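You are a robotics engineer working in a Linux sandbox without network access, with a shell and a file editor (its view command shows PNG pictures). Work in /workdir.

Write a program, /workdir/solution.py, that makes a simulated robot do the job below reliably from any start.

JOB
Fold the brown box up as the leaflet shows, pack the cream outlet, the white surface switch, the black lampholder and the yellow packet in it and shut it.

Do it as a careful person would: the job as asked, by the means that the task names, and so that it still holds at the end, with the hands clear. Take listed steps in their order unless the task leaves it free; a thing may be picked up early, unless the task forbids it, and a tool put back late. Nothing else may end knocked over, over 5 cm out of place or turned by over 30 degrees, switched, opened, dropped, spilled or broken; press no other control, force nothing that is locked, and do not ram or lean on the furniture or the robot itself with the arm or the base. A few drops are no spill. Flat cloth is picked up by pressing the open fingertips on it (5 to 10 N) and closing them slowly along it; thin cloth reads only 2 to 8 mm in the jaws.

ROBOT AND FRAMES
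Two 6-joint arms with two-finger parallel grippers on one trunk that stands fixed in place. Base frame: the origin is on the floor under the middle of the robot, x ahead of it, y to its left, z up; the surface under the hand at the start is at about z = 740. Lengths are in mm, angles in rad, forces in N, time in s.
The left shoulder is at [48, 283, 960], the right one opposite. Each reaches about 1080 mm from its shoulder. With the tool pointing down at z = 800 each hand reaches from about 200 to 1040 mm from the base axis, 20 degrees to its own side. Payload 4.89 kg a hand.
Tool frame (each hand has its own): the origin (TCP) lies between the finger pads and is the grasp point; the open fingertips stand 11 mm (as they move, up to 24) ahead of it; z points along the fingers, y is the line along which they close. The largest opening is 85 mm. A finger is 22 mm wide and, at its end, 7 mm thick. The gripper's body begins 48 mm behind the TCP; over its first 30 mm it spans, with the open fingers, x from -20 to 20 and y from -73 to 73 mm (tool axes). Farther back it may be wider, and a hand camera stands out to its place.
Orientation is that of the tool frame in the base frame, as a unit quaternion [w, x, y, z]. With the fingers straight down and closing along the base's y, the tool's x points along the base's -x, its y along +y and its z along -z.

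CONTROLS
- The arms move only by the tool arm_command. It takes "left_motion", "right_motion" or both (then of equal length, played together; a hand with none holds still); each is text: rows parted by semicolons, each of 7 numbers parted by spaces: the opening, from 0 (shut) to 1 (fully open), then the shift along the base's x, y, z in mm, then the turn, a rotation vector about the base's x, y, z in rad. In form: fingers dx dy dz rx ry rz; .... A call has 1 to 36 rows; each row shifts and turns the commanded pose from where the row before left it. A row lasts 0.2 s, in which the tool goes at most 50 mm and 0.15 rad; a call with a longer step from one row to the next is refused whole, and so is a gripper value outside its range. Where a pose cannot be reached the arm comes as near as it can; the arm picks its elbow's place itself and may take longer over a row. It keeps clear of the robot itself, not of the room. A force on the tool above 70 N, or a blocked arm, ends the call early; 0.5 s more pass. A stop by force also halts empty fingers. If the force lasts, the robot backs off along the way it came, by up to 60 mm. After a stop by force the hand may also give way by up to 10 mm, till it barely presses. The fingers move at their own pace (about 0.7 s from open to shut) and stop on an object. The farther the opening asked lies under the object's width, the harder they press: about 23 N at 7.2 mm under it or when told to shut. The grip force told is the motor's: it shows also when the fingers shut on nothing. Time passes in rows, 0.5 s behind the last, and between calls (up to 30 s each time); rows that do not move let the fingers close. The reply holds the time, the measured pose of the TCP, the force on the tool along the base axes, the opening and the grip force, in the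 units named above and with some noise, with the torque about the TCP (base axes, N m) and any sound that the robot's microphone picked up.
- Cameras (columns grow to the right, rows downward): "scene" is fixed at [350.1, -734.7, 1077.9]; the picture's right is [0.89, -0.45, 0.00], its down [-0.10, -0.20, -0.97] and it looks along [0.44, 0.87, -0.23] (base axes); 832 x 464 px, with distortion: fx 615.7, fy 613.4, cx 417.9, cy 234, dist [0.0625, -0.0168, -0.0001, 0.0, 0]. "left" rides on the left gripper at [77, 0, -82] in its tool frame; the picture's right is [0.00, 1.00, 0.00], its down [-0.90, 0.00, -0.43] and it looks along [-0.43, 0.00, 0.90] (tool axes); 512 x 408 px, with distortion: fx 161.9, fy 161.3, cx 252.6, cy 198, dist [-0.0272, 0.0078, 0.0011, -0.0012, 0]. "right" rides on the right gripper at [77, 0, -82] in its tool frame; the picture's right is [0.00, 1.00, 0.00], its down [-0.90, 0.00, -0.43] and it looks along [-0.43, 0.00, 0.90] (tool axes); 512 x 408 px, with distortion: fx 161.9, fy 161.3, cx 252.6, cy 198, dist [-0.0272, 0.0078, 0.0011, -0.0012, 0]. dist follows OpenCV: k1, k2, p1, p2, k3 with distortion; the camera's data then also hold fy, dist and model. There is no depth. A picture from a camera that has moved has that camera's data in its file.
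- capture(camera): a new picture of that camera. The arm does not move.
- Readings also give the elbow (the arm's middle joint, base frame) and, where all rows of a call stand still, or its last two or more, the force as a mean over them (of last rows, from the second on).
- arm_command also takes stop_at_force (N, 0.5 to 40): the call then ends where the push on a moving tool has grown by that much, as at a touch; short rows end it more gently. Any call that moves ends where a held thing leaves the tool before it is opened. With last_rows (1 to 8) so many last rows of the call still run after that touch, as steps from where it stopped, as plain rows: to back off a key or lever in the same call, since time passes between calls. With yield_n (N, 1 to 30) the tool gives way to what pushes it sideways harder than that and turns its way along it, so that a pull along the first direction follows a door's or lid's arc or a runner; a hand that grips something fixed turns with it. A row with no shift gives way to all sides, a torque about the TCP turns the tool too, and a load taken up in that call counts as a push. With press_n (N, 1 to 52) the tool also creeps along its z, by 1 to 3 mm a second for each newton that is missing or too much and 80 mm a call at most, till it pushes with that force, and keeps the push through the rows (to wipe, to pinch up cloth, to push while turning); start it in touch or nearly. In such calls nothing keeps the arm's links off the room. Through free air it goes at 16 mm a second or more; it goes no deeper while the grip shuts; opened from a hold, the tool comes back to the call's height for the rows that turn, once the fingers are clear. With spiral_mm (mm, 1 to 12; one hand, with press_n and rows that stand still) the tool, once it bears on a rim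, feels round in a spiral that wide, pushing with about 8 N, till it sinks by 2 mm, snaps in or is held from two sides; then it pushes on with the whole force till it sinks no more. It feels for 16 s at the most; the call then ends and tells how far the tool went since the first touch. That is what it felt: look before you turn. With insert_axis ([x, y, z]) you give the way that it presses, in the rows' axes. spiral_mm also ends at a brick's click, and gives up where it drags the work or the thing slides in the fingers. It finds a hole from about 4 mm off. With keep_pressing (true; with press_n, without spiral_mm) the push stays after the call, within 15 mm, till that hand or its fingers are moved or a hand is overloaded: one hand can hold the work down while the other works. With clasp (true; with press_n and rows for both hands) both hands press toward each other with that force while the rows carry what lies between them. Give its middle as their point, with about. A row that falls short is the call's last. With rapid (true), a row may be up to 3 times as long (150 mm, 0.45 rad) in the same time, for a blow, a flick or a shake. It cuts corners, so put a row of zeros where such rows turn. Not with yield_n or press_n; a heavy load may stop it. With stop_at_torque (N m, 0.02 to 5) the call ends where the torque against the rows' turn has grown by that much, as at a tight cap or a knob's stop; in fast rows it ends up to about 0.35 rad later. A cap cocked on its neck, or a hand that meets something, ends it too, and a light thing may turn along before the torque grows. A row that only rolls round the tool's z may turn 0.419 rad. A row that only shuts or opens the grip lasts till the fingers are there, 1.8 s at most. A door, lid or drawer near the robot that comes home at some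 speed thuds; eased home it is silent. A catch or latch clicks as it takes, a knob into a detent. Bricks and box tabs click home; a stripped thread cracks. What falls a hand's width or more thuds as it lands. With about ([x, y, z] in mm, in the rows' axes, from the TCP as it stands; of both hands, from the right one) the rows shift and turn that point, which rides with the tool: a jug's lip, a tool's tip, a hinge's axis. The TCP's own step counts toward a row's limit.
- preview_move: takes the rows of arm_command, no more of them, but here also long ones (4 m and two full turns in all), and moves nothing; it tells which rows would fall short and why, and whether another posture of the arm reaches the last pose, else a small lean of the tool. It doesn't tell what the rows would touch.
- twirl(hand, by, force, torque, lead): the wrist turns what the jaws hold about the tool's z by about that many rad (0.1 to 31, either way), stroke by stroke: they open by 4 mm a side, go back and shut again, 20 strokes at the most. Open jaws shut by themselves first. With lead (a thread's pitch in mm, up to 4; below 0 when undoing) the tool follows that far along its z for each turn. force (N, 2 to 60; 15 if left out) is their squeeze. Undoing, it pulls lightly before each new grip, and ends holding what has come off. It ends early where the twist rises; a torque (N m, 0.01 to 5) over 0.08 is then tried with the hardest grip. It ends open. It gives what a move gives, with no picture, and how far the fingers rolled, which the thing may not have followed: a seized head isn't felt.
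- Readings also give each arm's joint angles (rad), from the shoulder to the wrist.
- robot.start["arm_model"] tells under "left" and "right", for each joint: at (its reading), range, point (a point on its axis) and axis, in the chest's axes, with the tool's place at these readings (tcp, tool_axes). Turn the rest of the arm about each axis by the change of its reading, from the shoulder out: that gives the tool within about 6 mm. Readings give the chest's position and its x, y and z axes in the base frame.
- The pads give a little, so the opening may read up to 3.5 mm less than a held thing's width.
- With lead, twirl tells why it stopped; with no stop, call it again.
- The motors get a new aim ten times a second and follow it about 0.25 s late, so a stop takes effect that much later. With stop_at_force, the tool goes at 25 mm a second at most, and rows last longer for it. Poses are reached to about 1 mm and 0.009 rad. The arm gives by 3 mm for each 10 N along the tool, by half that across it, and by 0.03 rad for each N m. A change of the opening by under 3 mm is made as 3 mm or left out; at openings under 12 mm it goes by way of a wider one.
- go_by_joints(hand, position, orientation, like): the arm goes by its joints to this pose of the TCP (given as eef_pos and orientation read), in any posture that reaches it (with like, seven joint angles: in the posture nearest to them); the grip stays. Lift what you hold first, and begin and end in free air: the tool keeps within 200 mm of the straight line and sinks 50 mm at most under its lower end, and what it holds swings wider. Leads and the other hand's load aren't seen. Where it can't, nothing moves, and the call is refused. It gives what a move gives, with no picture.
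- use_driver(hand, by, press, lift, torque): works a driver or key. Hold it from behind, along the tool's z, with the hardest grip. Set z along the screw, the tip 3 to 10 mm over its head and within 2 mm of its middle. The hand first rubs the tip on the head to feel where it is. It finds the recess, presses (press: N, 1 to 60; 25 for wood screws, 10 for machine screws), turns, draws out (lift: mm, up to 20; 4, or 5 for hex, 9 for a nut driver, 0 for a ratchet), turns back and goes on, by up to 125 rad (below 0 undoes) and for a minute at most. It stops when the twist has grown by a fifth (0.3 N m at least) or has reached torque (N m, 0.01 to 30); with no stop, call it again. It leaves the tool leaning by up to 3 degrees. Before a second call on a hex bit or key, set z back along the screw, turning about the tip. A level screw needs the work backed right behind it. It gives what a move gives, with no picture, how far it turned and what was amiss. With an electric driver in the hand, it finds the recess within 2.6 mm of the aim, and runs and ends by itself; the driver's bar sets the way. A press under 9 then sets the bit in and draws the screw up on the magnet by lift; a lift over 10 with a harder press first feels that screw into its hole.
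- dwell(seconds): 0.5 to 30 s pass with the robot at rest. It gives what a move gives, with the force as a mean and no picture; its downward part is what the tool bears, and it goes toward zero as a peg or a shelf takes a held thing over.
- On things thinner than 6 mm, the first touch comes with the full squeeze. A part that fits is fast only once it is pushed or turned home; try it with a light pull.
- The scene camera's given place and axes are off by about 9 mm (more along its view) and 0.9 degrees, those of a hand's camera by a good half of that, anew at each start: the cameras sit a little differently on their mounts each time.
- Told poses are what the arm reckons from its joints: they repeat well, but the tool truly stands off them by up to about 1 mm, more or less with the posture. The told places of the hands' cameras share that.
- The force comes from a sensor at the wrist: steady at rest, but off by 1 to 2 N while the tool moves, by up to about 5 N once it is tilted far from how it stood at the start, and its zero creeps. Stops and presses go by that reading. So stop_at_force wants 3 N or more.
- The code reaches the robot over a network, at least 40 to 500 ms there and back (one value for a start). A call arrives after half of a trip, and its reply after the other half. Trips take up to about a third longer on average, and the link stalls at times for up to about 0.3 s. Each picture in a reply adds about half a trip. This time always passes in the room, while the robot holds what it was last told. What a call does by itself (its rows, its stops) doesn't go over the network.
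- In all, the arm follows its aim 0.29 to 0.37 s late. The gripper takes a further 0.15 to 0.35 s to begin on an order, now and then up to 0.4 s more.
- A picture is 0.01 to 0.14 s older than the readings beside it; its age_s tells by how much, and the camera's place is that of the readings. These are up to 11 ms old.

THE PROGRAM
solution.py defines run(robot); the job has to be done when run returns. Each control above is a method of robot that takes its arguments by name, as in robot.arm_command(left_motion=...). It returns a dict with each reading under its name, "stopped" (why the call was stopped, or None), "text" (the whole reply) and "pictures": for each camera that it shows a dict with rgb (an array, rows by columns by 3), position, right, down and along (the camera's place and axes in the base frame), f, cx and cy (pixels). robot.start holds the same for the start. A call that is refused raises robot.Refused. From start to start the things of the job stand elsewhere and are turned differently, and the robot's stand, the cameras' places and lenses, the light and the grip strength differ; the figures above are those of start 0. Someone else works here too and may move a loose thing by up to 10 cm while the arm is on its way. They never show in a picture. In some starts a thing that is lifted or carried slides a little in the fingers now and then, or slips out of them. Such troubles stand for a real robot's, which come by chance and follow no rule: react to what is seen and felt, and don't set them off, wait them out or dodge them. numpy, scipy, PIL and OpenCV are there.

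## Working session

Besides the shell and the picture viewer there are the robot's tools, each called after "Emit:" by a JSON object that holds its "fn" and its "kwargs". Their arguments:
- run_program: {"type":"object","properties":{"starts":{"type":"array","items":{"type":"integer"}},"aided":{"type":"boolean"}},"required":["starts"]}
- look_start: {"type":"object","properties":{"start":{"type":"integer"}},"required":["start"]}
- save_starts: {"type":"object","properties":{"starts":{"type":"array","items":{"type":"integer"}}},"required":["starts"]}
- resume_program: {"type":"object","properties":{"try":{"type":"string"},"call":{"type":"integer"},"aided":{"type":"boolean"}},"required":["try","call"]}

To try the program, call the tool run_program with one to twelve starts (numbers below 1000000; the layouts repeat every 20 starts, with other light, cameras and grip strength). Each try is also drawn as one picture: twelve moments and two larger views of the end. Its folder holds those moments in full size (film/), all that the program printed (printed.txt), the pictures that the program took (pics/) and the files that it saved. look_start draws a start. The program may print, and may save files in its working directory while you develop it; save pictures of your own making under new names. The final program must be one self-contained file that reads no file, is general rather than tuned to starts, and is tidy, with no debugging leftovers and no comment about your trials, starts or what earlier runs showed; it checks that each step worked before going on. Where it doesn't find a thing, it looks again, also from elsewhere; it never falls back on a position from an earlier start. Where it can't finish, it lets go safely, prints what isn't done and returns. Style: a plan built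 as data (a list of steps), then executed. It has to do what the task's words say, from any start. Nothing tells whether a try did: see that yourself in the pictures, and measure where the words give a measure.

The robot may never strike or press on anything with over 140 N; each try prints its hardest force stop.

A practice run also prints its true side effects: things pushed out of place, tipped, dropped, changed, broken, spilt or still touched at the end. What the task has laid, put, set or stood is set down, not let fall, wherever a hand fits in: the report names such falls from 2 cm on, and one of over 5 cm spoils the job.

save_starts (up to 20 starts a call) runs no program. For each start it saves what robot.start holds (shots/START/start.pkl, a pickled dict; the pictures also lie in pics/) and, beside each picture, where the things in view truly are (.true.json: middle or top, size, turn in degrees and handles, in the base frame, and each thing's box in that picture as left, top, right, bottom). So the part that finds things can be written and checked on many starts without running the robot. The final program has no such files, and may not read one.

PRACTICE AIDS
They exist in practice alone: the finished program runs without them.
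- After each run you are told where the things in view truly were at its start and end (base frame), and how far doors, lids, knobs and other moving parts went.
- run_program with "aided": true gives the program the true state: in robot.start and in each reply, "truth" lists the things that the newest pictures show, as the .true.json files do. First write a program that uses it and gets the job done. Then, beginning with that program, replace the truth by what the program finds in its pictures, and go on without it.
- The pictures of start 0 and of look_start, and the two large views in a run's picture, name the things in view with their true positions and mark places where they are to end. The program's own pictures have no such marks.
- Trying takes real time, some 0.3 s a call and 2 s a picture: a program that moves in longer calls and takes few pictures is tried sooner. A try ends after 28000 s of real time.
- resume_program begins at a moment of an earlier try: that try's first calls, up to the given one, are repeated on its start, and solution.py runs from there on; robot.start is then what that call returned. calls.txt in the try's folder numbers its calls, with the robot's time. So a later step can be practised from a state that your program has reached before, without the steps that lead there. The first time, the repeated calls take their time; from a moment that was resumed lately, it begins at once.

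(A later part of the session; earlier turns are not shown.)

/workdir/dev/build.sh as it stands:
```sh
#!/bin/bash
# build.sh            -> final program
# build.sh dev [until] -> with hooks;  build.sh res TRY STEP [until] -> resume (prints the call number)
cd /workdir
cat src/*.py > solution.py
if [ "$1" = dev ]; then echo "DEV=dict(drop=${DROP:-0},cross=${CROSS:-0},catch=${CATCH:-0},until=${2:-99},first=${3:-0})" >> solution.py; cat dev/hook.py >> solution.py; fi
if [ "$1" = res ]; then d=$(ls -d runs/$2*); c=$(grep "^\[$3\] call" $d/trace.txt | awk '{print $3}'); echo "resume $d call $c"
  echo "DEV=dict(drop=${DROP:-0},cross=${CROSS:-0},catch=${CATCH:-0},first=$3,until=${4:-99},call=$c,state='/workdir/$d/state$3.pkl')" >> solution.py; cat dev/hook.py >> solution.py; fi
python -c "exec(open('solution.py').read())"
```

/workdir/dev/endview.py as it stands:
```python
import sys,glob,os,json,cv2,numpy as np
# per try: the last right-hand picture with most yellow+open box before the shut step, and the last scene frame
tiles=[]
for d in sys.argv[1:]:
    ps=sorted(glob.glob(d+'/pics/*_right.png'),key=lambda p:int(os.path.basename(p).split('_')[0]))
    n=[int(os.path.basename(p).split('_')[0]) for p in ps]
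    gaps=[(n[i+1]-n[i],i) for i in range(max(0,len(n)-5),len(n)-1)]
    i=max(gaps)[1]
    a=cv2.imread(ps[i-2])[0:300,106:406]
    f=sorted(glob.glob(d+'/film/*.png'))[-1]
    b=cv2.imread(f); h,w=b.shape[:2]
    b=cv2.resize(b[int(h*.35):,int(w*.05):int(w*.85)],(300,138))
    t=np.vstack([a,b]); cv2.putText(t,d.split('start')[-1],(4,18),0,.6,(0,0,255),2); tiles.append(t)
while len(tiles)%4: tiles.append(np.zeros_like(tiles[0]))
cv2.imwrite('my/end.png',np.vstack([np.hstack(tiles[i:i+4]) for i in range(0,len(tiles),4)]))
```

Emit:
{"fn": "resume_program", "kwargs": {"try": "091_start604", "call": 206, "aided": true}}

```text
start 604: the program ran to its end; ended at 720 s after 96 calls; force stops 0; side effects: none; picture: runs/094_start604/film.png
truly, at the start (base frame, mm): brown box middle [495.0, 105.0, 741.0], turned -93.0 degrees; cream outlet middle [559.0, -235.0, 765.0], turned -136.0 degrees; brown box inside top [497.0, 105.0, 743.0], turned -93.0 degrees; white surface switch middle [493.0, -299.0, 763.0], turned -136.0 degrees; black lampholder middle [486.0, -160.0, 766.0], turned -136.0 degrees; yellow packet middle [420.0, -224.0, 761.0], turned -136.0 degrees; white face plate middle [590.0, -595.0, 757.0], turned -90.0 degrees; black module frame middle [710.0, -595.0, 761.0], turned -90.0 degrees; brown box back wall middle [602.0, 99.0, 741.0], turned to -0.0 degrees (shut 90.0, open 0.0); brown box left side middle [502.0, 221.0, 741.0], turned to 0.0 degrees (shut 90.0, open 0.0); brown box left back ear middle [608.0, 215.0, 741.0], turned to 0.0 degrees (shut 90.0, open 0.0); card box leaflet middle [819.0, -262.0, 873.0], turned -85.0 degrees; brown box right side middle [488.0, -11.0, 741.0], turned to 0.0 degrees (shut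 90.0, open 0.0); brown box right back ear middle [594.0, -17.0, 741.0], turned to 0.0 degrees (shut 90.0, open 0.0); brown box front wall middle [389.0, 112.0, 741.0], turned to -0.0 degrees (shut 90.0, open 0.0); brown box lid middle [702.0, 93.0, 741.0], turned to -0.0 degrees (shut 90.0, open 0.0)
truly, at the end (base frame, mm): brown box middle [503.0, 111.0, 742.0], turned -93.0 degrees; cream outlet middle [559.0, -235.0, 765.0], turned -136.0 degrees; brown box inside top [505.0, 111.0, 743.0], turned -93.0 degrees; white surface switch middle [493.0, -299.0, 763.0], turned -136.0 degrees; black lampholder middle [486.0, -160.0, 766.0], turned -136.0 degrees; yellow packet middle [420.0, -224.0, 761.0], turned -136.0 degrees; brown box left side middle [507.0, 203.0, 766.0], turned to 89.2 degrees (shut 90.0, open 0.0); brown box right side middle [499.0, 19.0, 766.0], turned to 89.2 degrees (shut 90.0, open 0.0); brown box wall top middle [425.0, 115.0, 791.0], turned to 89.1 degrees (shut 90.0, open 0.0); brown box left back ear middle [585.0, 172.0, 766.0], turned to 88.8 degrees (shut 90.0, open 0.0); brown box right back ear middle [579.0, 43.0, 766.0], turned to 89.4 degrees (shut 90.0, open 0.0); brown box inner wall middle [429.0, 114.0, 767.0], turned to 90.1 degrees (shut 90.0, open 0.0); brown box front wall middle [421.0, 115.0, 766.0], turned to 89.4 degrees (shut 90.0, open 0.0); brown box back wall middle [609.0, 106.0, 742.0], turned to 0.0 degrees (shut 90.0, open 0.0); brown box left lid wing middle [718.0, 207.0, 741.0], turned to -0.0 degrees (shut 90.0, open 0.0); brown box right lid wing middle [709.0, -4.0, 742.0], turned to 0.0 degrees (shut 90.0, open 0.0)
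truly, parts that move: brown box back wall turns from 90 (shut) to 0 (open) degrees: -0 at the start, -0 to -0 on the way, 0 at the end; brown box left side turns from 90 (shut) to 0 (open) degrees: 0 at the start, 0 to 91.7 on the way, 89.2 at the end; brown box left back ear turns from 90 (shut) to 0 (open) degrees: 0 at the start, 0 to 88.8 on the way, 88.8 at the end; brown box right side turns from 90 (shut) to 0 (open) degrees: 0 at the start, 0 to 91.7 on the way, 89.2 at the end; brown box right back ear turns from 90 (shut) to 0 (open) degrees: 0 at the start, 0 to 89.5 on the way, 89.4 at the end; brown box front wall turns from 90 (shut) to 0 (open) degrees: -0 at the start, -0 to 92.1 on the way, 89.4 at the end; brown box lid turns from 90 (shut) to 0 (open) degrees: -0 at the start, -0 to -0 on the way, -0 at the end; brown box right front ear turns from 90 (shut) to 0 (open) degrees: 88.3 at the start, 88.3 to 112.2 on the way, 89.6 at the end
place [501.2 109.4  -2.9]
False [24, 56]
```

```bash
cd /workdir && cut -c1-140 runs/094_start604/trace.txt | grep -E "[FTI][0-9]|^\[|>|##"
```

```text
209 522s  l(-13,120,130.3 r-0 l-0,0 w0) f[0,-1,0] F24 T56 Ls80 Rs79 Lf88 Rf88 Lb89 Rb90 
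  217 at [501.4 109.3  -3.1] moved [ 0.1 -0.1 -0.2] err [ 0.1 -0.1 -0.2] F24/24 T56/56 c0.000 6s
[4] call 218 535s margin 3
231 567s  l(-86,18,58.1 r-0 l0,-0 w0) f[-4,0,2] [r34] F78 T76 I2 Lf95 Rf97 
233 581s  l(-161,18,100.0 r-0 l0,-0 w0) f[0,0,0] [r34] F44 T56 Lf88 Rf88 
  245 at [502.6 109.7  -3. ] moved [ 1.6 -0.4  0. ] err [-0.  -0.5 -0.1] F44/44 T58/56 c0.000 9s
[5] call 246 606s margin 9
  255 at [502.5 109.9  -3. ] moved [-0.1  0.2 -0. ] err [-0.2 -0.3 -0.1] F44/44 T58/56 c0.000 8s
268 649s  l(-82,31,56.7 r-90 l-30,-0 w42) f[-2,0,-1] [r35] F79 T70 Lf90 Rf91 
269 652s  l(-63,30,46.7 r-90 l-30,-0 w55) f[-3,0,2] [r35] F92 I6 Ls84 Rs83 Lf109 Rf111 
270 654s  l(-62,30,39.1 r-90 l-27,-0 w56) f[-2,-1,4] [r35] T80 I10 Ls88 Rs88 
271 656s  l(-63,30,36.7 r-90 l-25,-0 w53) f[-2,2,10] [r35] T84 Ls90 Rs90 Lf111 
272 659s  l(-62,30,35.0 r-90 l-22,-0 w51) f[-1,3,22] [r34] I15 
273 662s  l(-61,30,35.2 r-90 l-18,-0 w48) f[1,2,27] [r34] T82 I21 Lf109 Rf109 
274 664s  l(-63,30,30.5 r-90 l-14,-0 w44) f[2,2,21] [r34] T63 I57 Lf104 Rf104 
275 666s  l(-69,31,20.7 r-90 l-6,-0 w34) f[3,1,0] [r35] F88 T90 I52 Lf90 Rf90 STOP
277 670s  l(-70,30,19.8 r-90 l0,-0 w27) f[3,0,0] [r34] T94 I57 STOP
279 673s  l(-69,30,8.0 r-90 l-0,0 w30) f[1,-1,3] [r34] T97 
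280 675s  l(-70,30,7.3 r-90 l-0,0 w26) f[4,-1,1] [r35] I62 
281 677s  l(-72,30,7.6 r-90 l-1,0 w22) f[7,-2,0] [r34] T87 I77 
282 680s  l(-76,30,7.5 r-90 l-1,0 w14) f[5,0,0] [r35] T71 I102 Ls88 Rs88 
283 682s  l(-78,30,7.5 r-90 l-0,0 w9) f[9,-2,0] [r35] F90 I109 
284 685s  l(-79,30,6.5 r-90 l-0,0 w21) f[0,0,1] [r34] T76 I102 
288 695s stop_at_force l(-78,30,53.1 r-90 l0,0 w0) f[0,1,1] [r34] T81 I98 STOP
  288> heard: click, click
289 697s press_n insert_axis l(-76,30,51.2 r-90 l-0,0 w0) f[-4,1,29] [r33] T89 I90 
  302 at [502.1 111.   -2.7] moved [-0.2  0.   0.4] err [-1.2  0.   0.2] F91/89 c0.000 4s
```

```bash
cd /workdir && dev/build.sh && awk 'length>120' solution.py; grep -c DEV solution.py
python dev/endview.py runs/091_start60[01235] runs/091_start606
```

```text
0
```

Emit:
{"fn": "run_program", "kwargs": {"starts": [604,609,611,612,613,614,615,617,619,624,636,644]}}

```text
start 604: the program ran to its end; ended at 1591 s after 664 calls; force stops 0; side effects: none; picture: runs/095_start604/film.png
truly, at the start (base frame, mm): brown box middle [495.0, 105.0, 741.0], turned -93.0 degrees; cream outlet middle [559.0, -235.0, 765.0], turned -136.0 degrees; brown box inside top [497.0, 105.0, 743.0], turned -93.0 degrees; white surface switch middle [493.0, -299.0, 763.0], turned -136.0 degrees; black lampholder middle [486.0, -160.0, 766.0], turned -136.0 degrees; yellow packet middle [420.0, -224.0, 761.0], turned -136.0 degrees; white face plate middle [590.0, -595.0, 757.0], turned -90.0 degrees; black module frame middle [710.0, -595.0, 761.0], turned -90.0 degrees; brown box back wall middle [602.0, 99.0, 741.0], turned to -0.0 degrees (shut 90.0, open 0.0); brown box left side middle [502.0, 221.0, 741.0], turned to 0.0 degrees (shut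 90.0, open 0.0); brown box left back ear middle [608.0, 215.0, 741.0], turned to 0.0 degrees (shut 90.0, open 0.0); card box leaflet middle [819.0, -262.0, 873.0], turned -85.0 degrees; brown box right side middle [488.0, -11.0, 741.0], turned to 0.0 degrees (shut 90.0, open 0.0); brown box right back ear middle [594.0, -17.0, 741.0], turned to 0.0 degrees (shut 90.0, open 0.0); brown box front wall middle [389.0, 112.0, 741.0], turned to -0.0 degrees (shut 90.0, open 0.0); brown box lid middle [702.0, 93.0, 741.0], turned to -0.0 degrees (shut 90.0, open 0.0)
truly, at the end (base frame, mm): brown box middle [441.0, 39.0, 741.0], turned -69.0 degrees; brown box left lid wing middle [412.0, 121.0, 772.0], turned to 89.8 degrees (shut 90.0, open 0.0); brown box right lid wing middle [474.0, -41.0, 772.0], turned to 92.3 degrees (shut 90.0, open 0.0); brown box left side middle [408.0, 125.0, 766.0], turned to 89.2 degrees (shut 90.0, open 0.0); brown box right side middle [474.0, -47.0, 766.0], turned to 89.2 degrees (shut 90.0, open 0.0); brown box left front ear middle [346.0, 70.0, 766.0], turned to 89.6 degrees (shut 90.0, open 0.0); brown box wall top middle [368.0, 11.0, 791.0], turned to 87.8 degrees (shut 90.0, open 0.0); brown box lid middle [446.0, 41.0, 791.0], turned to 90.2 degrees (shut 90.0, open 0.0); small black board middle [492.0, -231.0, 745.0], turned -136.0 degrees; brown box lid flap middle [375.0, 14.0, 770.0], turned to 89.9 degrees (shut 90.0, open 0.0); brown box front wall middle [365.0, 10.0, 766.0], turned to 89.4 degrees (shut 90.0, open 0.0); brown box back wall middle [518.0, 68.0, 766.0], turned to 89.8 degrees (shut 90.0, open 0.0); card box leaflet middle [819.0, -262.0, 873.0], turned -85.0 degrees
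truly, parts that move: brown box back wall turns from 90 (shut) to 0 (open) degrees: -0 at the start, -0 to 90.5 on the way, 89.8 at the end; brown box left side turns from 90 (shut) to 0 (open) degrees: 0 at the start, 0 to 134.2 on the way, 89.2 at the end; brown box left back ear turns from 90 (shut) to 0 (open) degrees: 0 at the start, -0.1 to 156.7 on the way, 89.6 at the end; brown box right side turns from 90 (shut) to 0 (open) degrees: 0 at the start, 0 to 133.1 on the way, 89.2 at the end; brown box right back ear turns from 90 (shut) to 0 (open) degrees: 0 at the start, 0 to 157.6 on the way, 89.6 at the end; brown box front wall turns from 90 (shut) to 0 (open) degrees: -0 at the start, -0 to 92.1 on the way, 89.4 at the end; brown box lid turns from 90 (shut) to 0 (open) degrees: -0 at the start, -0 to 90.2 on the way, 90.2 at the end; brown box left front ear turns from 90 (shut) to 0 (open) degrees: -0 at the start, -0.1 to 154.2 on the way, 89.6 at the end
done: raise the right side
done: raise the left side
done: turn in the left ears
done: turn in the right ears
done: raise the front wall
done: roll in the inner wall
done: raise the back wall
done: lay the lid down
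done: fold the flap
done: fold the left wing
done: fold the right wing
done: stand the lid up
done: pack the cream outlet
done: pack the white surface switch
done: pack the black lampholder
done: pack the yellow packet
done: shut the lid

start 609: the program ran to its end; ended at 1564 s after 651 calls; force stops 0; side effects: none; picture: runs/095_start609/film.png
truly, at the start (base frame, mm): brown box middle [683.0, 150.0, 741.0], turned -120.0 degrees; cream outlet middle [712.0, -235.0, 765.0], turned 168.0 degrees; brown box inside top [685.0, 150.0, 743.0], turned -120.0 degrees; white surface switch middle [622.0, -216.0, 763.0], turned 168.0 degrees; black lampholder middle [734.0, -133.0, 766.0], turned 168.0 degrees; yellow packet middle [644.0, -113.0, 761.0], turned 168.0 degrees; brown box inner wall middle [543.0, 231.0, 741.0], turned to -0.0 degrees (shut 90.0, open 0.0); brown box wall top middle [567.0, 217.0, 741.0], turned to -0.0 degrees (shut 90.0, open 0.0); brown box front wall middle [591.0, 203.0, 741.0], turned to -0.0 degrees (shut 90.0, open 0.0); brown box right front ear middle [532.0, 104.0, 741.0], turned to -0.0 degrees (shut 90.0, open 0.0); small black board middle [678.0, -177.0, 745.0], turned 168.0 degrees; brown box left front ear middle [648.0, 305.0, 741.0], turned to -0.0 degrees (shut 90.0, open 0.0); brown box right side middle [625.0, 50.0, 741.0], turned to 0.0 degrees (shut 90.0, open 0.0); card box leaflet middle [974.0, -299.0, 873.0], turned -98.0 degrees; brown box left side middle [741.0, 251.0, 741.0], turned to 0.0 degrees (shut 90.0, open 0.0); brown box right lid wing middle [813.0, -46.0, 741.0], turned to 0.0 degrees (shut 90.0, open 0.0)
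truly, at the end (base frame, mm): brown box middle [545.0, 89.0, 741.0], turned -81.0 degrees; brown box left lid wing middle [534.0, 175.0, 771.0], turned to 89.8 degrees (shut 90.0, open 0.0); brown box right lid wing middle [562.0, 4.0, 771.0], turned to 90.6 degrees (shut 90.0, open 0.0); brown box left side middle [530.0, 180.0, 766.0], turned to 89.2 degrees (shut 90.0, open 0.0); brown box right side middle [561.0, -2.0, 766.0], turned to 89.2 degrees (shut 90.0, open 0.0); brown box wall top middle [468.0, 76.0, 791.0], turned to 87.1 degrees (shut 90.0, open 0.0); brown box lid middle [551.0, 90.0, 790.0], turned to 91.2 degrees (shut 90.0, open 0.0); brown box lid flap middle [476.0, 77.0, 770.0], turned to 88.7 degrees (shut 90.0, open 0.0); brown box inner wall middle [472.0, 77.0, 767.0], turned to 92.1 degrees (shut 90.0, open 0.0); brown box front wall middle [465.0, 76.0, 766.0], turned to 89.4 degrees (shut 90.0, open 0.0); brown box back wall middle [626.0, 103.0, 766.0], turned to 88.9 degrees (shut 90.0, open 0.0); small black board middle [678.0, -177.0, 745.0], turned 168.0 degrees
truly, parts that move: brown box inner wall turns from 90 (shut) to 0 (open) degrees: -0 at the start, -0 to 108.9 on the way, 92.1 at the end; brown box wall top turns from 90 (shut) to 0 (open) degrees: -0 at the start, -0 to 94.2 on the way, 87.1 at the end; brown box front wall turns from 90 (shut) to 0 (open) degrees: -0 at the start, -0 to 92 on the way, 89.4 at the end; brown box right front ear turns from 90 (shut) to 0 (open) degrees: -0 at the start, -0 to 156.7 on the way, 89.6 at the end; brown box left front ear turns from 90 (shut) to 0 (open) degrees: -0 at the start, -0.5 to 156.4 on the way, 89.6 at the end; brown box right side turns from 90 (shut) to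 0 (open) degrees: 0 at the start, 0 to 130.1 on the way, 89.2 at the end; brown box left side turns from 90 (shut) to 0 (open) degrees: 0 at the start, 0 to 134.4 on the way, 89.2 at the end; brown box right lid wing turns from 90 (shut) to 0 (open) degrees: 0 at the start, 0 to 151.6 on the way, 90.6 at the end
done: raise the right side
done: raise the left side
done: turn in the left ears
done: turn in the right ears
done: raise the front wall
done: roll in the inner wall
done: raise the back wall
done: lay the lid down
done: fold the flap
done: fold the left wing
done: fold the right wing
done: stand the lid up
done: pack the cream outlet
done: pack the white surface switch
done: pack the black lampholder
done: pack the yellow packet
done: shut the lid

start 611: the program ran to its end; ended at 1648 s after 728 calls; force stops 0; side effects: none; picture: runs/095_start611/film.png
truly, at the start (base frame, mm): brown box middle [685.0, 244.0, 741.0], turned 30.0 degrees; cream outlet middle [532.0, -76.0, 765.0], turned 8.0 degrees; brown box inside top [684.0, 245.0, 743.0], turned 30.0 degrees; white surface switch middle [624.0, -64.0, 763.0], turned 8.0 degrees; black lampholder middle [546.0, -180.0, 766.0], turned 8.0 degrees; yellow packet middle [637.0, -168.0, 761.0], turned 8.0 degrees; brown box left back ear middle [532.0, 278.0, 741.0], turned to 0.0 degrees (shut 90.0, open 0.0); brown box left side middle [584.0, 186.0, 741.0], turned to 0.0 degrees (shut 90.0, open 0.0); brown box back wall middle [632.0, 336.0, 741.0], turned to -0.0 degrees (shut 90.0, open 0.0); small black board middle [584.0, -119.0, 745.0], turned 8.0 degrees; brown box left lid wing middle [488.0, 373.0, 741.0], turned to 0.0 degrees (shut 90.0, open 0.0);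 brown box left front ear middle [638.0, 93.0, 741.0], turned to -0.0 degrees (shut 90.0, open 0.0); brown box lid middle [582.0, 423.0, 741.0], turned to -0.0 degrees (shut 90.0, open 0.0); brown box front wall middle [738.0, 152.0, 741.0], turned to -0.0 degrees (shut 90.0, open 0.0); card box leaflet middle [919.0, -188.0, 873.0], turned -108.0 degrees; brown box wall top middle [752.0, 127.0, 741.0], turned to -0.0 degrees (shut 90.0, open 0.0)
truly, at the end (base frame, mm): brown box middle [558.0, 157.0, 741.0], turned -76.0 degrees; brown box left lid wing middle [539.0, 242.0, 772.0], turned to 90.3 degrees (shut 90.0, open 0.0); brown box right lid wing middle [582.0, 75.0, 772.0], turned to 93.4 degrees (shut 90.0, open 0.0); brown box left side middle [535.0, 246.0, 766.0], turned to 89.2 degrees (shut 90.0, open 0.0); brown box right side middle [581.0, 68.0, 766.0], turned to 89.2 degrees (shut 90.0, open 0.0); brown box wall top middle [482.0, 138.0, 791.0], turned to 89.2 degrees (shut 90.0, open 0.0); brown box lid middle [563.0, 159.0, 790.0], turned to 90.6 degrees (shut 90.0, open 0.0); brown box lid flap middle [489.0, 140.0, 770.0], turned to 89.4 degrees (shut 90.0, open 0.0); small black board middle [584.0, -120.0, 745.0], turned 7.0 degrees; brown box front wall middle [479.0, 137.0, 766.0], turned to 89.4 degrees (shut 90.0, open 0.0); brown box back wall middle [637.0, 178.0, 766.0], turned to 89.5 degrees (shut 90.0, open 0.0); card box leaflet middle [919.0, -188.0, 873.0], turned -108.0 degrees
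truly, parts that move: brown box left back ear turns from 90 (shut) to 0 (open) degrees: 0 at the start, -2.1 to 155 on the way, 89.6 at the end; brown box left side turns from 90 (shut) to 0 (open) degrees: 0 at the start, 0 to 135.4 on the way, 89.2 at the end; brown box back wall turns from 90 (shut) to 0 (open) degrees: -0 at the start, -0 to 90.5 on the way, 89.5 at the end; brown box left lid wing turns from 90 (shut) to 0 (open) degrees: 0 at the start, 0 to 156.1 on the way, 90.3 at the end; brown box left front ear turns from 90 (shut) to 0 (open) degrees: -0 at the start, -2.1 to 154 on the way, 89.6 at the end; brown box lid turns from 90 (shut) to 0 (open) degrees: -0 at the start, -0 to 90.6 on the way, 90.6 at the end; brown box front wall turns from 90 (shut) to 0 (open) degrees: -0 at the start, -0 to 91.3 on the way, 89.4 at the end; brown box wall top turns from 90 (shut) to 0 (open) degrees: -0 at the start, -0.2 to 97.6 on the way, 89.2 at the end
done: raise the right side
done: raise the left side
done: turn in the left ears
done: turn in the right ears
done: raise the front wall
done: roll in the inner wall
done: raise the back wall
done: lay the lid down
done: fold the flap
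done: fold the left wing
done: fold the right wing
done: stand the lid up
done: pack the cream outlet
done: pack the white surface switch
done: pack the black lampholder
done: pack the yellow packet
done: shut the lid

start 612: the program ran to its end; ended at 1408 s after 626 calls; force stops 0; side effects: none; picture: runs/095_start612/film.png
truly, at the start (base frame, mm): brown box middle [548.0, 36.0, 741.0], turned -91.0 degrees; cream outlet middle [510.0, -324.0, 765.0], turned 80.0 degrees; brown box inside top [550.0, 36.0, 743.0], turned -91.0 degrees; white surface switch middle [526.0, -234.0, 763.0], turned 80.0 degrees; black lampholder middle [613.0, -343.0, 766.0], turned 80.0 degrees; yellow packet middle [629.0, -252.0, 761.0], turned 80.0 degrees; brown box left side middle [551.0, 152.0, 741.0], turned to 0.0 degrees (shut 90.0, open 0.0); brown box left front ear middle [444.0, 155.0, 741.0], turned to -0.0 degrees (shut 90.0, open 0.0); brown box left back ear middle [657.0, 149.0, 741.0], turned to 0.0 degrees (shut 90.0, open 0.0); brown box front wall middle [442.0, 39.0, 741.0], turned to -0.0 degrees (shut 90.0, open 0.0); small black board middle [567.0, -289.0, 745.0], turned 80.0 degrees; brown box back wall middle [654.0, 33.0, 741.0], turned to -0.0 degrees (shut 90.0, open 0.0); brown box wall top middle [414.0, 39.0, 741.0], turned to -0.0 degrees (shut 90.0, open 0.0); brown box inner wall middle [387.0, 40.0, 741.0], turned to -0.0 degrees (shut 90.0, open 0.0); brown box right side middle [545.0, -80.0, 741.0], turned to 0.0 degrees (shut 90.0, open 0.0); brown box left lid wing middle [761.0, 137.0, 741.0], turned to 0.0 degrees (shut 90.0, open 0.0)
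truly, at the end (base frame, mm): brown box middle [493.0, 34.0, 741.0], turned -82.0 degrees; brown box left lid wing middle [482.0, 120.0, 772.0], turned to 90.2 degrees (shut 90.0, open 0.0); brown box right lid wing middle [507.0, -52.0, 772.0], turned to 92.1 degrees (shut 90.0, open 0.0); brown box left side middle [480.0, 125.0, 766.0], turned to 89.2 degrees (shut 90.0, open 0.0); brown box right side middle [506.0, -57.0, 766.0], turned to 89.2 degrees (shut 90.0, open 0.0); brown box wall top middle [415.0, 23.0, 791.0], turned to 89.0 degrees (shut 90.0, open 0.0); brown box lid middle [498.0, 34.0, 791.0], turned to 90.2 degrees (shut 90.0, open 0.0); brown box lid flap middle [422.0, 24.0, 770.0], turned to 89.9 degrees (shut 90.0, open 0.0); brown box front wall middle [412.0, 22.0, 766.0], turned to 89.4 degrees (shut 90.0, open 0.0); brown box back wall middle [574.0, 45.0, 766.0], turned to 89.8 degrees (shut 90.0, open 0.0); small black board middle [567.0, -289.0, 745.0], turned 80.0 degrees
truly, parts that move: brown box left side turns from 90 (shut) to 0 (open) degrees: 0 at the start, 0 to 134.4 on the way, 89.2 at the end; brown box left front ear turns from 90 (shut) to 0 (open) degrees: -0 at the start, -0.5 to 154.5 on the way, 89.6 at the end; brown box left back ear turns from 90 (shut) to 0 (open) degrees: 0 at the start, -0.4 to 155 on the way, 89.6 at the end; brown box front wall turns from 90 (shut) to 0 (open) degrees: -0 at the start, -0 to 91.7 on the way, 89.4 at the end; brown box back wall turns from 90 (shut) to 0 (open) degrees: -0 at the start, -0 to 90.5 on the way, 89.8 at the end; brown box wall top turns from 90 (shut) to 0 (open) degrees: -0 at the start, -0 to 97.4 on the way, 89 at the end; brown box inner wall turns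 from 90 (shut) to 0 (open) degrees: -0 at the start, -0 to 108.8 on the way, 90.1 at the end; brown box right side turns from 90 (shut) to 0 (open) degrees: 0 at the start, 0 to 132.4 on the way, 89.2 at the end
done: raise the right side
done: raise the left side
done: turn in the left ears
done: turn in the right ears
done: raise the front wall
done: roll in the inner wall
done: raise the back wall
done: lay the lid down
done: fold the flap
done: fold the left wing
done: fold the right wing
done: stand the lid up
done: pack the cream outlet
done: pack the white surface switch
done: pack the black lampholder
done: pack the yellow packet
done: shut the lid

start 613: the program ran to its end; ended at 1516 s after 658 calls; force stops 0; side effects: none; picture: runs/095_start613/film.png
truly, at the start (base frame, mm): brown box middle [641.0, 284.0, 741.0], turned -97.0 degrees; cream outlet middle [687.0, -113.0, 765.0], turned 178.0 degrees; brown box inside top [643.0, 284.0, 743.0], turned -97.0 degrees; white surface switch middle [595.0, -110.0, 763.0], turned 178.0 degrees; black lampholder middle [691.0, -8.0, 766.0], turned 178.0 degrees; yellow packet middle [599.0, -6.0, 761.0], turned 178.0 degrees; small black board middle [644.0, -62.0, 745.0], turned 178.0 degrees; brown box left front ear middle [550.0, 413.0, 741.0], turned to -0.0 degrees (shut 90.0, open 0.0); brown box left side middle [656.0, 400.0, 741.0], turned to 0.0 degrees (shut 90.0, open 0.0); card box leaflet middle [930.0, -151.0, 873.0], turned -90.0 degrees; brown box front wall middle [536.0, 298.0, 741.0], turned to -0.0 degrees (shut 90.0, open 0.0); brown box wall top middle [508.0, 302.0, 741.0], turned to -0.0 degrees (shut 90.0, open 0.0); brown box inner wall middle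 [481.0, 305.0, 741.0], turned to -0.0 degrees (shut 90.0, open 0.0); brown box left back ear middle [761.0, 386.0, 741.0], turned to 0.0 degrees (shut 90.0, open 0.0); brown box back wall middle [747.0, 271.0, 741.0], turned to -0.0 degrees (shut 90.0, open 0.0); white face plate middle [740.0, -445.0, 757.0], turned -90.0 degrees
truly, at the end (base frame, mm): brown box middle [545.0, 243.0, 741.0], turned -93.0 degrees; brown box right lid wing middle [542.0, 156.0, 772.0], turned to 92.1 degrees (shut 90.0, open 0.0); brown box left lid wing middle [552.0, 329.0, 772.0], turned to 90.1 degrees (shut 90.0, open 0.0); brown box right side middle [539.0, 151.0, 766.0], turned to 89.2 degrees (shut 90.0, open 0.0); brown box left side middle [550.0, 334.0, 766.0], turned to 89.2 degrees (shut 90.0, open 0.0); brown box wall top middle [466.0, 247.0, 791.0], turned to 88.8 degrees (shut 90.0, open 0.0); brown box lid middle [550.0, 242.0, 790.0], turned to 90.8 degrees (shut 90.0, open 0.0); brown box lid flap middle [474.0, 247.0, 770.0], turned to 89.2 degrees (shut 90.0, open 0.0); brown box front wall middle [463.0, 248.0, 766.0], turned to 89.4 degrees (shut 90.0, open 0.0); brown box back wall middle [626.0, 238.0, 766.0], turned to 89.2 degrees (shut 90.0, open 0.0); small black board middle [644.0, -62.0, 745.0], turned 178.0 degrees
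truly, parts that move: brown box left front ear turns from 90 (shut) to 0 (open) degrees: -0 at the start, -0 to 156 on the way, 89.6 at the end; brown box left side turns from 90 (shut) to 0 (open) degrees: 0 at the start, 0 to 134.1 on the way, 89.2 at the end; brown box front wall turns from 90 (shut) to 0 (open) degrees: -0 at the start, -0 to 92.2 on the way, 89.4 at the end; brown box wall top turns from 90 (shut) to 0 (open) degrees: -0 at the start, -0.9 to 97.1 on the way, 88.8 at the end; brown box inner wall turns from 90 (shut) to 0 (open) degrees: -0 at the start, -0.7 to 109.3 on the way, 90.3 at the end; brown box left back ear turns from 90 (shut) to 0 (open) degrees: 0 at the start, 0 to 156.1 on the way, 89.5 at the end; brown box back wall turns from 90 (shut) to 0 (open) degrees: -0 at the start, -0 to 90.5 on the way, 89.2 at the end; brown box right front ear turns from 90 (shut) to 0 (open) degrees: -0 at the start, -0 to 156.5 on the way, 89.6 at the end
done: raise the right side
done: raise the left side
done: turn in the left ears
done: turn in the right ears
done: raise the front wall
done: roll in the inner wall
done: raise the back wall
done: lay the lid down
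done: fold the flap
done: fold the left wing
done: fold the right wing
done: stand the lid up
done: pack the cream outlet
done: pack the white surface switch
done: pack the black lampholder
done: pack the yellow packet
done: shut the lid

start 614: the program ran to its end; ended at 1599 s after 672 calls; force stops 0; side effects: none; picture: runs/095_start614/film.png
truly, at the start (base frame, mm): brown box middle [462.0, 131.0, 741.0], turned -102.0 degrees; cream outlet middle [492.0, -157.0, 765.0], turned -17.0 degrees; brown box inside top [464.0, 131.0, 743.0], turned -102.0 degrees; white surface switch middle [581.0, -183.0, 763.0], turned -17.0 degrees; black lampholder middle [463.0, -257.0, 766.0], turned -17.0 degrees; yellow packet middle [551.0, -284.0, 761.0], turned -17.0 degrees; card box leaflet middle [822.0, -241.0, 873.0], turned -86.0 degrees; small black board middle [521.0, -217.0, 745.0], turned -17.0 degrees; brown box left back ear middle [590.0, 222.0, 741.0], turned to 0.0 degrees (shut 90.0, open 0.0); brown box back wall middle [566.0, 109.0, 741.0], turned to -0.0 degrees (shut 90.0, open 0.0); brown box left lid wing middle [690.0, 190.0, 741.0], turned to 0.0 degrees (shut 90.0, open 0.0); brown box lid middle [665.0, 88.0, 741.0], turned to -0.0 degrees (shut 90.0, open 0.0); black module frame middle [710.0, -595.0, 761.0], turned -90.0 degrees; white face plate middle [590.0, -595.0, 757.0], turned -90.0 degrees; brown box left side middle [486.0, 245.0, 741.0], turned to 0.0 degrees (shut 90.0, open 0.0); brown box lid flap middle [759.0, 67.0, 741.0], turned to -0.0 degrees (shut 90.0, open 0.0)
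truly, at the end (base frame, mm): brown box middle [441.0, 49.0, 741.0], turned -74.0 degrees; brown box left lid wing middle [419.0, 134.0, 772.0], turned to 89.6 degrees (shut 90.0, open 0.0); brown box right lid wing middle [467.0, -33.0, 772.0], turned to 92.3 degrees (shut 90.0, open 0.0); brown box left side middle [416.0, 138.0, 766.0], turned to 89.2 degrees (shut 90.0, open 0.0); brown box right side middle [466.0, -39.0, 766.0], turned to 89.2 degrees (shut 90.0, open 0.0); brown box left front ear middle [348.0, 88.0, 766.0], turned to 89.6 degrees (shut 90.0, open 0.0); brown box wall top middle [365.0, 28.0, 791.0], turned to 89.2 degrees (shut 90.0, open 0.0); brown box lid middle [446.0, 51.0, 790.0], turned to 90.8 degrees (shut 90.0, open 0.0); brown box lid flap middle [372.0, 30.0, 770.0], turned to 89.2 degrees (shut 90.0, open 0.0); brown box front wall middle [362.0, 27.0, 766.0], turned to 89.4 degrees (shut 90.0, open 0.0); small black board middle [521.0, -217.0, 745.0], turned -17.0 degrees; brown box back wall middle [520.0, 72.0, 766.0], turned to 89.2 degrees (shut 90.0, open 0.0); card box leaflet middle [822.0, -241.0, 873.0], turned -86.0 degrees
truly, parts that move: brown box left back ear turns from 90 (shut) to 0 (open) degrees: 0 at the start, -0.7 to 158.1 on the way, 89.5 at the end; brown box back wall turns from 90 (shut) to 0 (open) degrees: -0 at the start, -0 to 90.5 on the way, 89.2 at the end; brown box left lid wing turns from 90 (shut) to 0 (open) degrees: 0 at the start, 0 to 155.8 on the way, 89.6 at the end; brown box lid turns from 90 (shut) to 0 (open) degrees: -0 at the start, -0 to 90.8 on the way, 90.8 at the end; brown box left side turns from 90 (shut) to 0 (open) degrees: 0 at the start, 0 to 134.6 on the way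, 89.2 at the end; brown box lid flap turns from 90 (shut) to 0 (open) degrees: -0 at the start, -1.4 to 106.8 on the way, 89.2 at the end; brown box right back ear turns from 90 (shut) to 0 (open) degrees: 0 at the start, 0 to 156.8 on the way, 89.5 at the end; brown box right lid wing turns from 90 (shut) to 0 (open) degrees: 0 at the start, 0 to 154.4 on the way, 92.3 at the end
done: raise the right side
done: raise the left side
done: turn in the left ears
done: turn in the right ears
done: raise the front wall
done: roll in the inner wall
done: raise the back wall
done: lay the lid down
done: fold the flap
done: fold the left wing
done: fold the right wing
done: stand the lid up
done: pack the cream outlet
done: pack the white surface switch
done: pack the black lampholder
done: pack the yellow packet
done: shut the lid

start 615: the program ran to its end; ended at 1592 s after 705 calls; force stops 0; side effects: none; picture: runs/095_start615/film.png
truly, at the start (base frame, mm): brown box middle [674.0, 128.0, 741.0], turned -117.0 degrees; cream outlet middle [730.0, -135.0, 765.0], turned -90.0 degrees; brown box inside top [676.0, 127.0, 743.0], turned -117.0 degrees; white surface switch middle [730.0, -227.0, 763.0], turned -90.0 degrees; black lampholder middle [625.0, -135.0, 766.0], turned -90.0 degrees; yellow packet middle [625.0, -227.0, 761.0], turned -90.0 degrees; brown box left front ear middle [631.0, 280.0, 741.0], turned to -0.0 degrees (shut 90.0, open 0.0); brown box left side middle [727.0, 231.0, 741.0], turned to 0.0 degrees (shut 90.0, open 0.0); brown box front wall middle [580.0, 176.0, 741.0], turned to -0.0 degrees (shut 90.0, open 0.0); brown box wall top middle [555.0, 188.0, 741.0], turned to -0.0 degrees (shut 90.0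, open 0.0); brown box inner wall middle [530.0, 201.0, 741.0], turned to -0.0 degrees (shut 90.0, open 0.0); small black board middle [680.0, -180.0, 745.0], turned -90.0 degrees; brown box left back ear middle [821.0, 183.0, 741.0], turned to 0.0 degrees (shut 90.0, open 0.0); brown box right front ear middle [526.0, 73.0, 741.0], turned to -0.0 degrees (shut 90.0, open 0.0); brown box back wall middle [769.0, 79.0, 741.0], turned to -0.0 degrees (shut 90.0, open 0.0); brown box right side middle [621.0, 24.0, 741.0], turned to 0.0 degrees (shut 90.0, open 0.0)
truly, at the end (base frame, mm): brown box middle [584.0, 113.0, 741.0], turned -86.0 degrees; brown box left lid wing middle [581.0, 200.0, 772.0], turned to 90.0 degrees (shut 90.0, open 0.0); brown box right lid wing middle [592.0, 27.0, 772.0], turned to 94.9 degrees (shut 90.0, open 0.0); brown box left side middle [579.0, 204.0, 766.0], turned to 89.2 degrees (shut 90.0, open 0.0); brown box right side middle [590.0, 21.0, 766.0], turned to 89.2 degrees (shut 90.0, open 0.0); brown box wall top middle [506.0, 108.0, 791.0], turned to 89.0 degrees (shut 90.0, open 0.0); brown box lid middle [590.0, 113.0, 791.0], turned to 90.3 degrees (shut 90.0, open 0.0); brown box lid flap middle [513.0, 108.0, 770.0], turned to 89.7 degrees (shut 90.0, open 0.0); brown box front wall middle [503.0, 108.0, 766.0], turned to 89.4 degrees (shut 90.0, open 0.0); brown box back wall middle [666.0, 118.0, 766.0], turned to 89.6 degrees (shut 90.0, open 0.0); small black board middle [680.0, -180.0, 745.0], turned -90.0 degrees
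truly, parts that move: brown box left front ear turns from 90 (shut) to 0 (open) degrees: -0 at the start, -0 to 154.9 on the way, 89.6 at the end; brown box left side turns from 90 (shut) to 0 (open) degrees: 0 at the start, 0 to 134 on the way, 89.2 at the end; brown box front wall turns from 90 (shut) to 0 (open) degrees: -0 at the start, -0 to 92.1 on the way, 89.4 at the end; brown box wall top turns from 90 (shut) to 0 (open) degrees: -0 at the start, -0 to 96.3 on the way, 89 at the end; brown box inner wall turns from 90 (shut) to 0 (open) degrees: -0 at the start, -0 to 108.9 on the way, 90.1 at the end; brown box left back ear turns from 90 (shut) to 0 (open) degrees: 0 at the start, 0 to 158 on the way, 89.6 at the end; brown box right front ear turns from 90 (shut) to 0 (open) degrees: -0 at the start, -0 to 155.3 on the way, 89.6 at the end; brown box back wall turns from 90 (shut) to 0 (open) degrees: -0 at the start, -0 to 90.5 on the way, 89.6 at the end
done: raise the right side
done: raise the left side
done: turn in the left ears
done: turn in the right ears
done: raise the front wall
done: roll in the inner wall
done: raise the back wall
done: lay the lid down
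done: fold the flap
done: fold the left wing
done: fold the right wing
done: stand the lid up
done: pack the cream outlet
done: pack the white surface switch
done: pack the black lampholder
done: pack the yellow packet
done: shut the lid

start 617: the program ran to its end; ended at 1468 s after 626 calls; force stops 0; side effects: none; picture: runs/095_start617/film.png
truly, at the start (base frame, mm): brown box middle [594.0, 176.0, 741.0], turned -77.0 degrees; cream outlet middle [575.0, -60.0, 765.0], turned -51.0 degrees; brown box inside top [595.0, 176.0, 743.0], turned -77.0 degrees; white surface switch middle [634.0, -131.0, 763.0], turned -51.0 degrees; black lampholder middle [494.0, -126.0, 766.0], turned -51.0 degrees; yellow packet middle [553.0, -197.0, 761.0], turned -51.0 degrees; small black board middle [565.0, -126.0, 745.0], turned -51.0 degrees; white face plate middle [690.0, -495.0, 757.0], turned -90.0 degrees; card box leaflet middle [883.0, -168.0, 873.0], turned -98.0 degrees; brown box left back ear middle [671.0, 312.0, 741.0], turned to 0.0 degrees (shut 90.0, open 0.0); brown box back wall middle [697.0, 199.0, 741.0], turned to -0.0 degrees (shut 90.0, open 0.0); brown box left side middle [568.0, 289.0, 741.0], turned to 0.0 degrees (shut 90.0, open 0.0); brown box left lid wing middle [775.0, 326.0, 741.0], turned to 0.0 degrees (shut 90.0, open 0.0); black module frame middle [810.0, -495.0, 761.0], turned -90.0 degrees; brown box lid middle [796.0, 222.0, 741.0], turned to -0.0 degrees (shut 90.0, open 0.0); brown box left front ear middle [463.0, 265.0, 741.0], turned to -0.0 degrees (shut 90.0, open 0.0)
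truly, at the end (base frame, mm): brown box middle [498.0, 193.0, 741.0], turned -80.0 degrees; brown box left lid wing middle [485.0, 279.0, 772.0], turned to 90.2 degrees (shut 90.0, open 0.0); brown box right lid wing middle [514.0, 108.0, 772.0], turned to 93.4 degrees (shut 90.0, open 0.0); brown box left side middle [482.0, 283.0, 766.0], turned to 89.2 degrees (shut 90.0, open 0.0); brown box right side middle [513.0, 102.0, 766.0], turned to 89.2 degrees (shut 90.0, open 0.0); brown box left front ear middle [410.0, 241.0, 766.0], turned to 89.6 degrees (shut 90.0, open 0.0); brown box wall top middle [420.0, 180.0, 791.0], turned to 88.9 degrees (shut 90.0, open 0.0); brown box lid middle [503.0, 194.0, 790.0], turned to 90.4 degrees (shut 90.0, open 0.0); brown box lid flap middle [428.0, 181.0, 770.0], turned to 89.6 degrees (shut 90.0, open 0.0); brown box front wall middle [417.0, 179.0, 766.0], turned to 89.4 degrees (shut 90.0, open 0.0); brown box back wall middle [578.0, 206.0, 766.0], turned to 89.6 degrees (shut 90.0, open 0.0); small black board middle [565.0, -126.0, 745.0], turned -51.0 degrees
truly, parts that move: brown box left back ear turns from 90 (shut) to 0 (open) degrees: 0 at the start, 0 to 156 on the way, 89.6 at the end; brown box back wall turns from 90 (shut) to 0 (open) degrees: -0 at the start, -0 to 90.5 on the way, 89.6 at the end; brown box left side turns from 90 (shut) to 0 (open) degrees: 0 at the start, 0 to 134 on the way, 89.2 at the end; brown box left lid wing turns from 90 (shut) to 0 (open) degrees: 0 at the start, 0 to 156.6 on the way, 90.2 at the end; brown box lid turns from 90 (shut) to 0 (open) degrees: -0 at the start, -0 to 90.4 on the way, 90.4 at the end; brown box left front ear turns from 90 (shut) to 0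 (open) degrees: -0 at the start, -0 to 155.7 on the way, 89.6 at the end; brown box right back ear turns from 90 (shut) to 0 (open) degrees: 0 at the start, 0 to 156.2 on the way, 89.6 at the end; brown box right lid wing turns from 90 (shut) to 0 (open) degrees: 0 at the start, 0 to 156.2 on the way, 93.4 at the end
done: raise the right side
done: raise the left side
done: turn in the left ears
done: turn in the right ears
done: raise the front wall
done: roll in the inner wall
done: raise the back wall
done: lay the lid down
done: fold the flap
done: fold the left wing
done: fold the right wing
done: stand the lid up
done: pack the cream outlet
done: pack the white surface switch
done: pack the black lampholder
done: pack the yellow packet
done: shut the lid

start 619: the program ran to its end; ended at 1506 s after 705 calls; force stops 0; side effects: none; picture: runs/095_start619/film.png
truly, at the start (base frame, mm): brown box middle [603.0, 178.0, 741.0], turned 18.0 degrees; cream outlet middle [555.0, -231.0, 765.0], turned 86.0 degrees; brown box inside top [602.0, 180.0, 743.0], turned 18.0 degrees; white surface switch middle [562.0, -139.0, 763.0], turned 86.0 degrees; black lampholder middle [659.0, -239.0, 766.0], turned 86.0 degrees; yellow packet middle [666.0, -147.0, 761.0], turned 86.0 degrees; small black board middle [608.0, -190.0, 745.0], turned 86.0 degrees; brown box back wall middle [570.0, 279.0, 741.0], turned to -0.0 degrees (shut 90.0, open 0.0); brown box left back ear middle [460.0, 243.0, 741.0], turned to 0.0 degrees (shut 90.0, open 0.0); brown box lid middle [539.0, 375.0, 741.0], turned to -0.0 degrees (shut 90.0, open 0.0); brown box left side middle [493.0, 142.0, 741.0], turned to 0.0 degrees (shut 90.0, open 0.0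); brown box left lid wing middle [437.0, 345.0, 741.0], turned to 0.0 degrees (shut 90.0, open 0.0); brown box right back ear middle [680.0, 315.0, 741.0], turned to 0.0 degrees (shut 90.0, open 0.0); brown box right side middle [713.0, 214.0, 741.0], turned to 0.0 degrees (shut 90.0, open 0.0); brown box right lid wing middle [638.0, 411.0, 741.0], turned to 0.0 degrees (shut 90.0, open 0.0); brown box inner wall middle [653.0, 25.0, 741.0], turned to -0.0 degrees (shut 90.0, open 0.0)
truly, at the end (base frame, mm): brown box middle [547.0, 129.0, 741.0], turned -81.0 degrees; brown box left lid wing middle [536.0, 215.0, 771.0], turned to 90.5 degrees (shut 90.0, open 0.0); brown box right lid wing middle [563.0, 45.0, 771.0], turned to 92.5 degrees (shut 90.0, open 0.0); brown box left side middle [533.0, 220.0, 766.0], turned to 89.2 degrees (shut 90.0, open 0.0); brown box right side middle [562.0, 39.0, 766.0], turned to 89.2 degrees (shut 90.0, open 0.0); brown box wall top middle [470.0, 117.0, 791.0], turned to 88.7 degrees (shut 90.0, open 0.0); brown box lid middle [553.0, 130.0, 790.0], turned to 90.5 degrees (shut 90.0, open 0.0); brown box lid flap middle [477.0, 118.0, 770.0], turned to 89.6 degrees (shut 90.0, open 0.0); brown box front wall middle [467.0, 116.0, 766.0], turned to 89.4 degrees (shut 90.0, open 0.0); small black board middle [608.0, -190.0, 745.0], turned 86.0 degrees; brown box back wall middle [628.0, 143.0, 766.0], turned to 89.7 degrees (shut 90.0, open 0.0)
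truly, parts that move: brown box back wall turns from 90 (shut) to 0 (open) degrees: -0 at the start, -0 to 90.5 on the way, 89.7 at the end; brown box left back ear turns from 90 (shut) to 0 (open) degrees: 0 at the start, 0 to 157.8 on the way, 89.6 at the end; brown box lid turns from 90 (shut) to 0 (open) degrees: -0 at the start, -0 to 90.5 on the way, 90.5 at the end; brown box left side turns from 90 (shut) to 0 (open) degrees: 0 at the start, 0 to 134 on the way, 89.2 at the end; brown box left lid wing turns from 90 (shut) to 0 (open) degrees: 0 at the start, 0 to 155.8 on the way, 90.5 at the end; brown box right back ear turns from 90 (shut) to 0 (open) degrees: 0 at the start, 0 to 155.6 on the way, 89.6 at the end; brown box right side turns from 90 (shut) to 0 (open) degrees: 0 at the start, 0 to 133.2 on the way, 89.2 at the end; brown box right lid wing turns from 90 (shut) to 0 (open) degrees: 0 at the start, 0 to 154.7 on the way, 92.5 at the end
done: raise the right side
done: raise the left side
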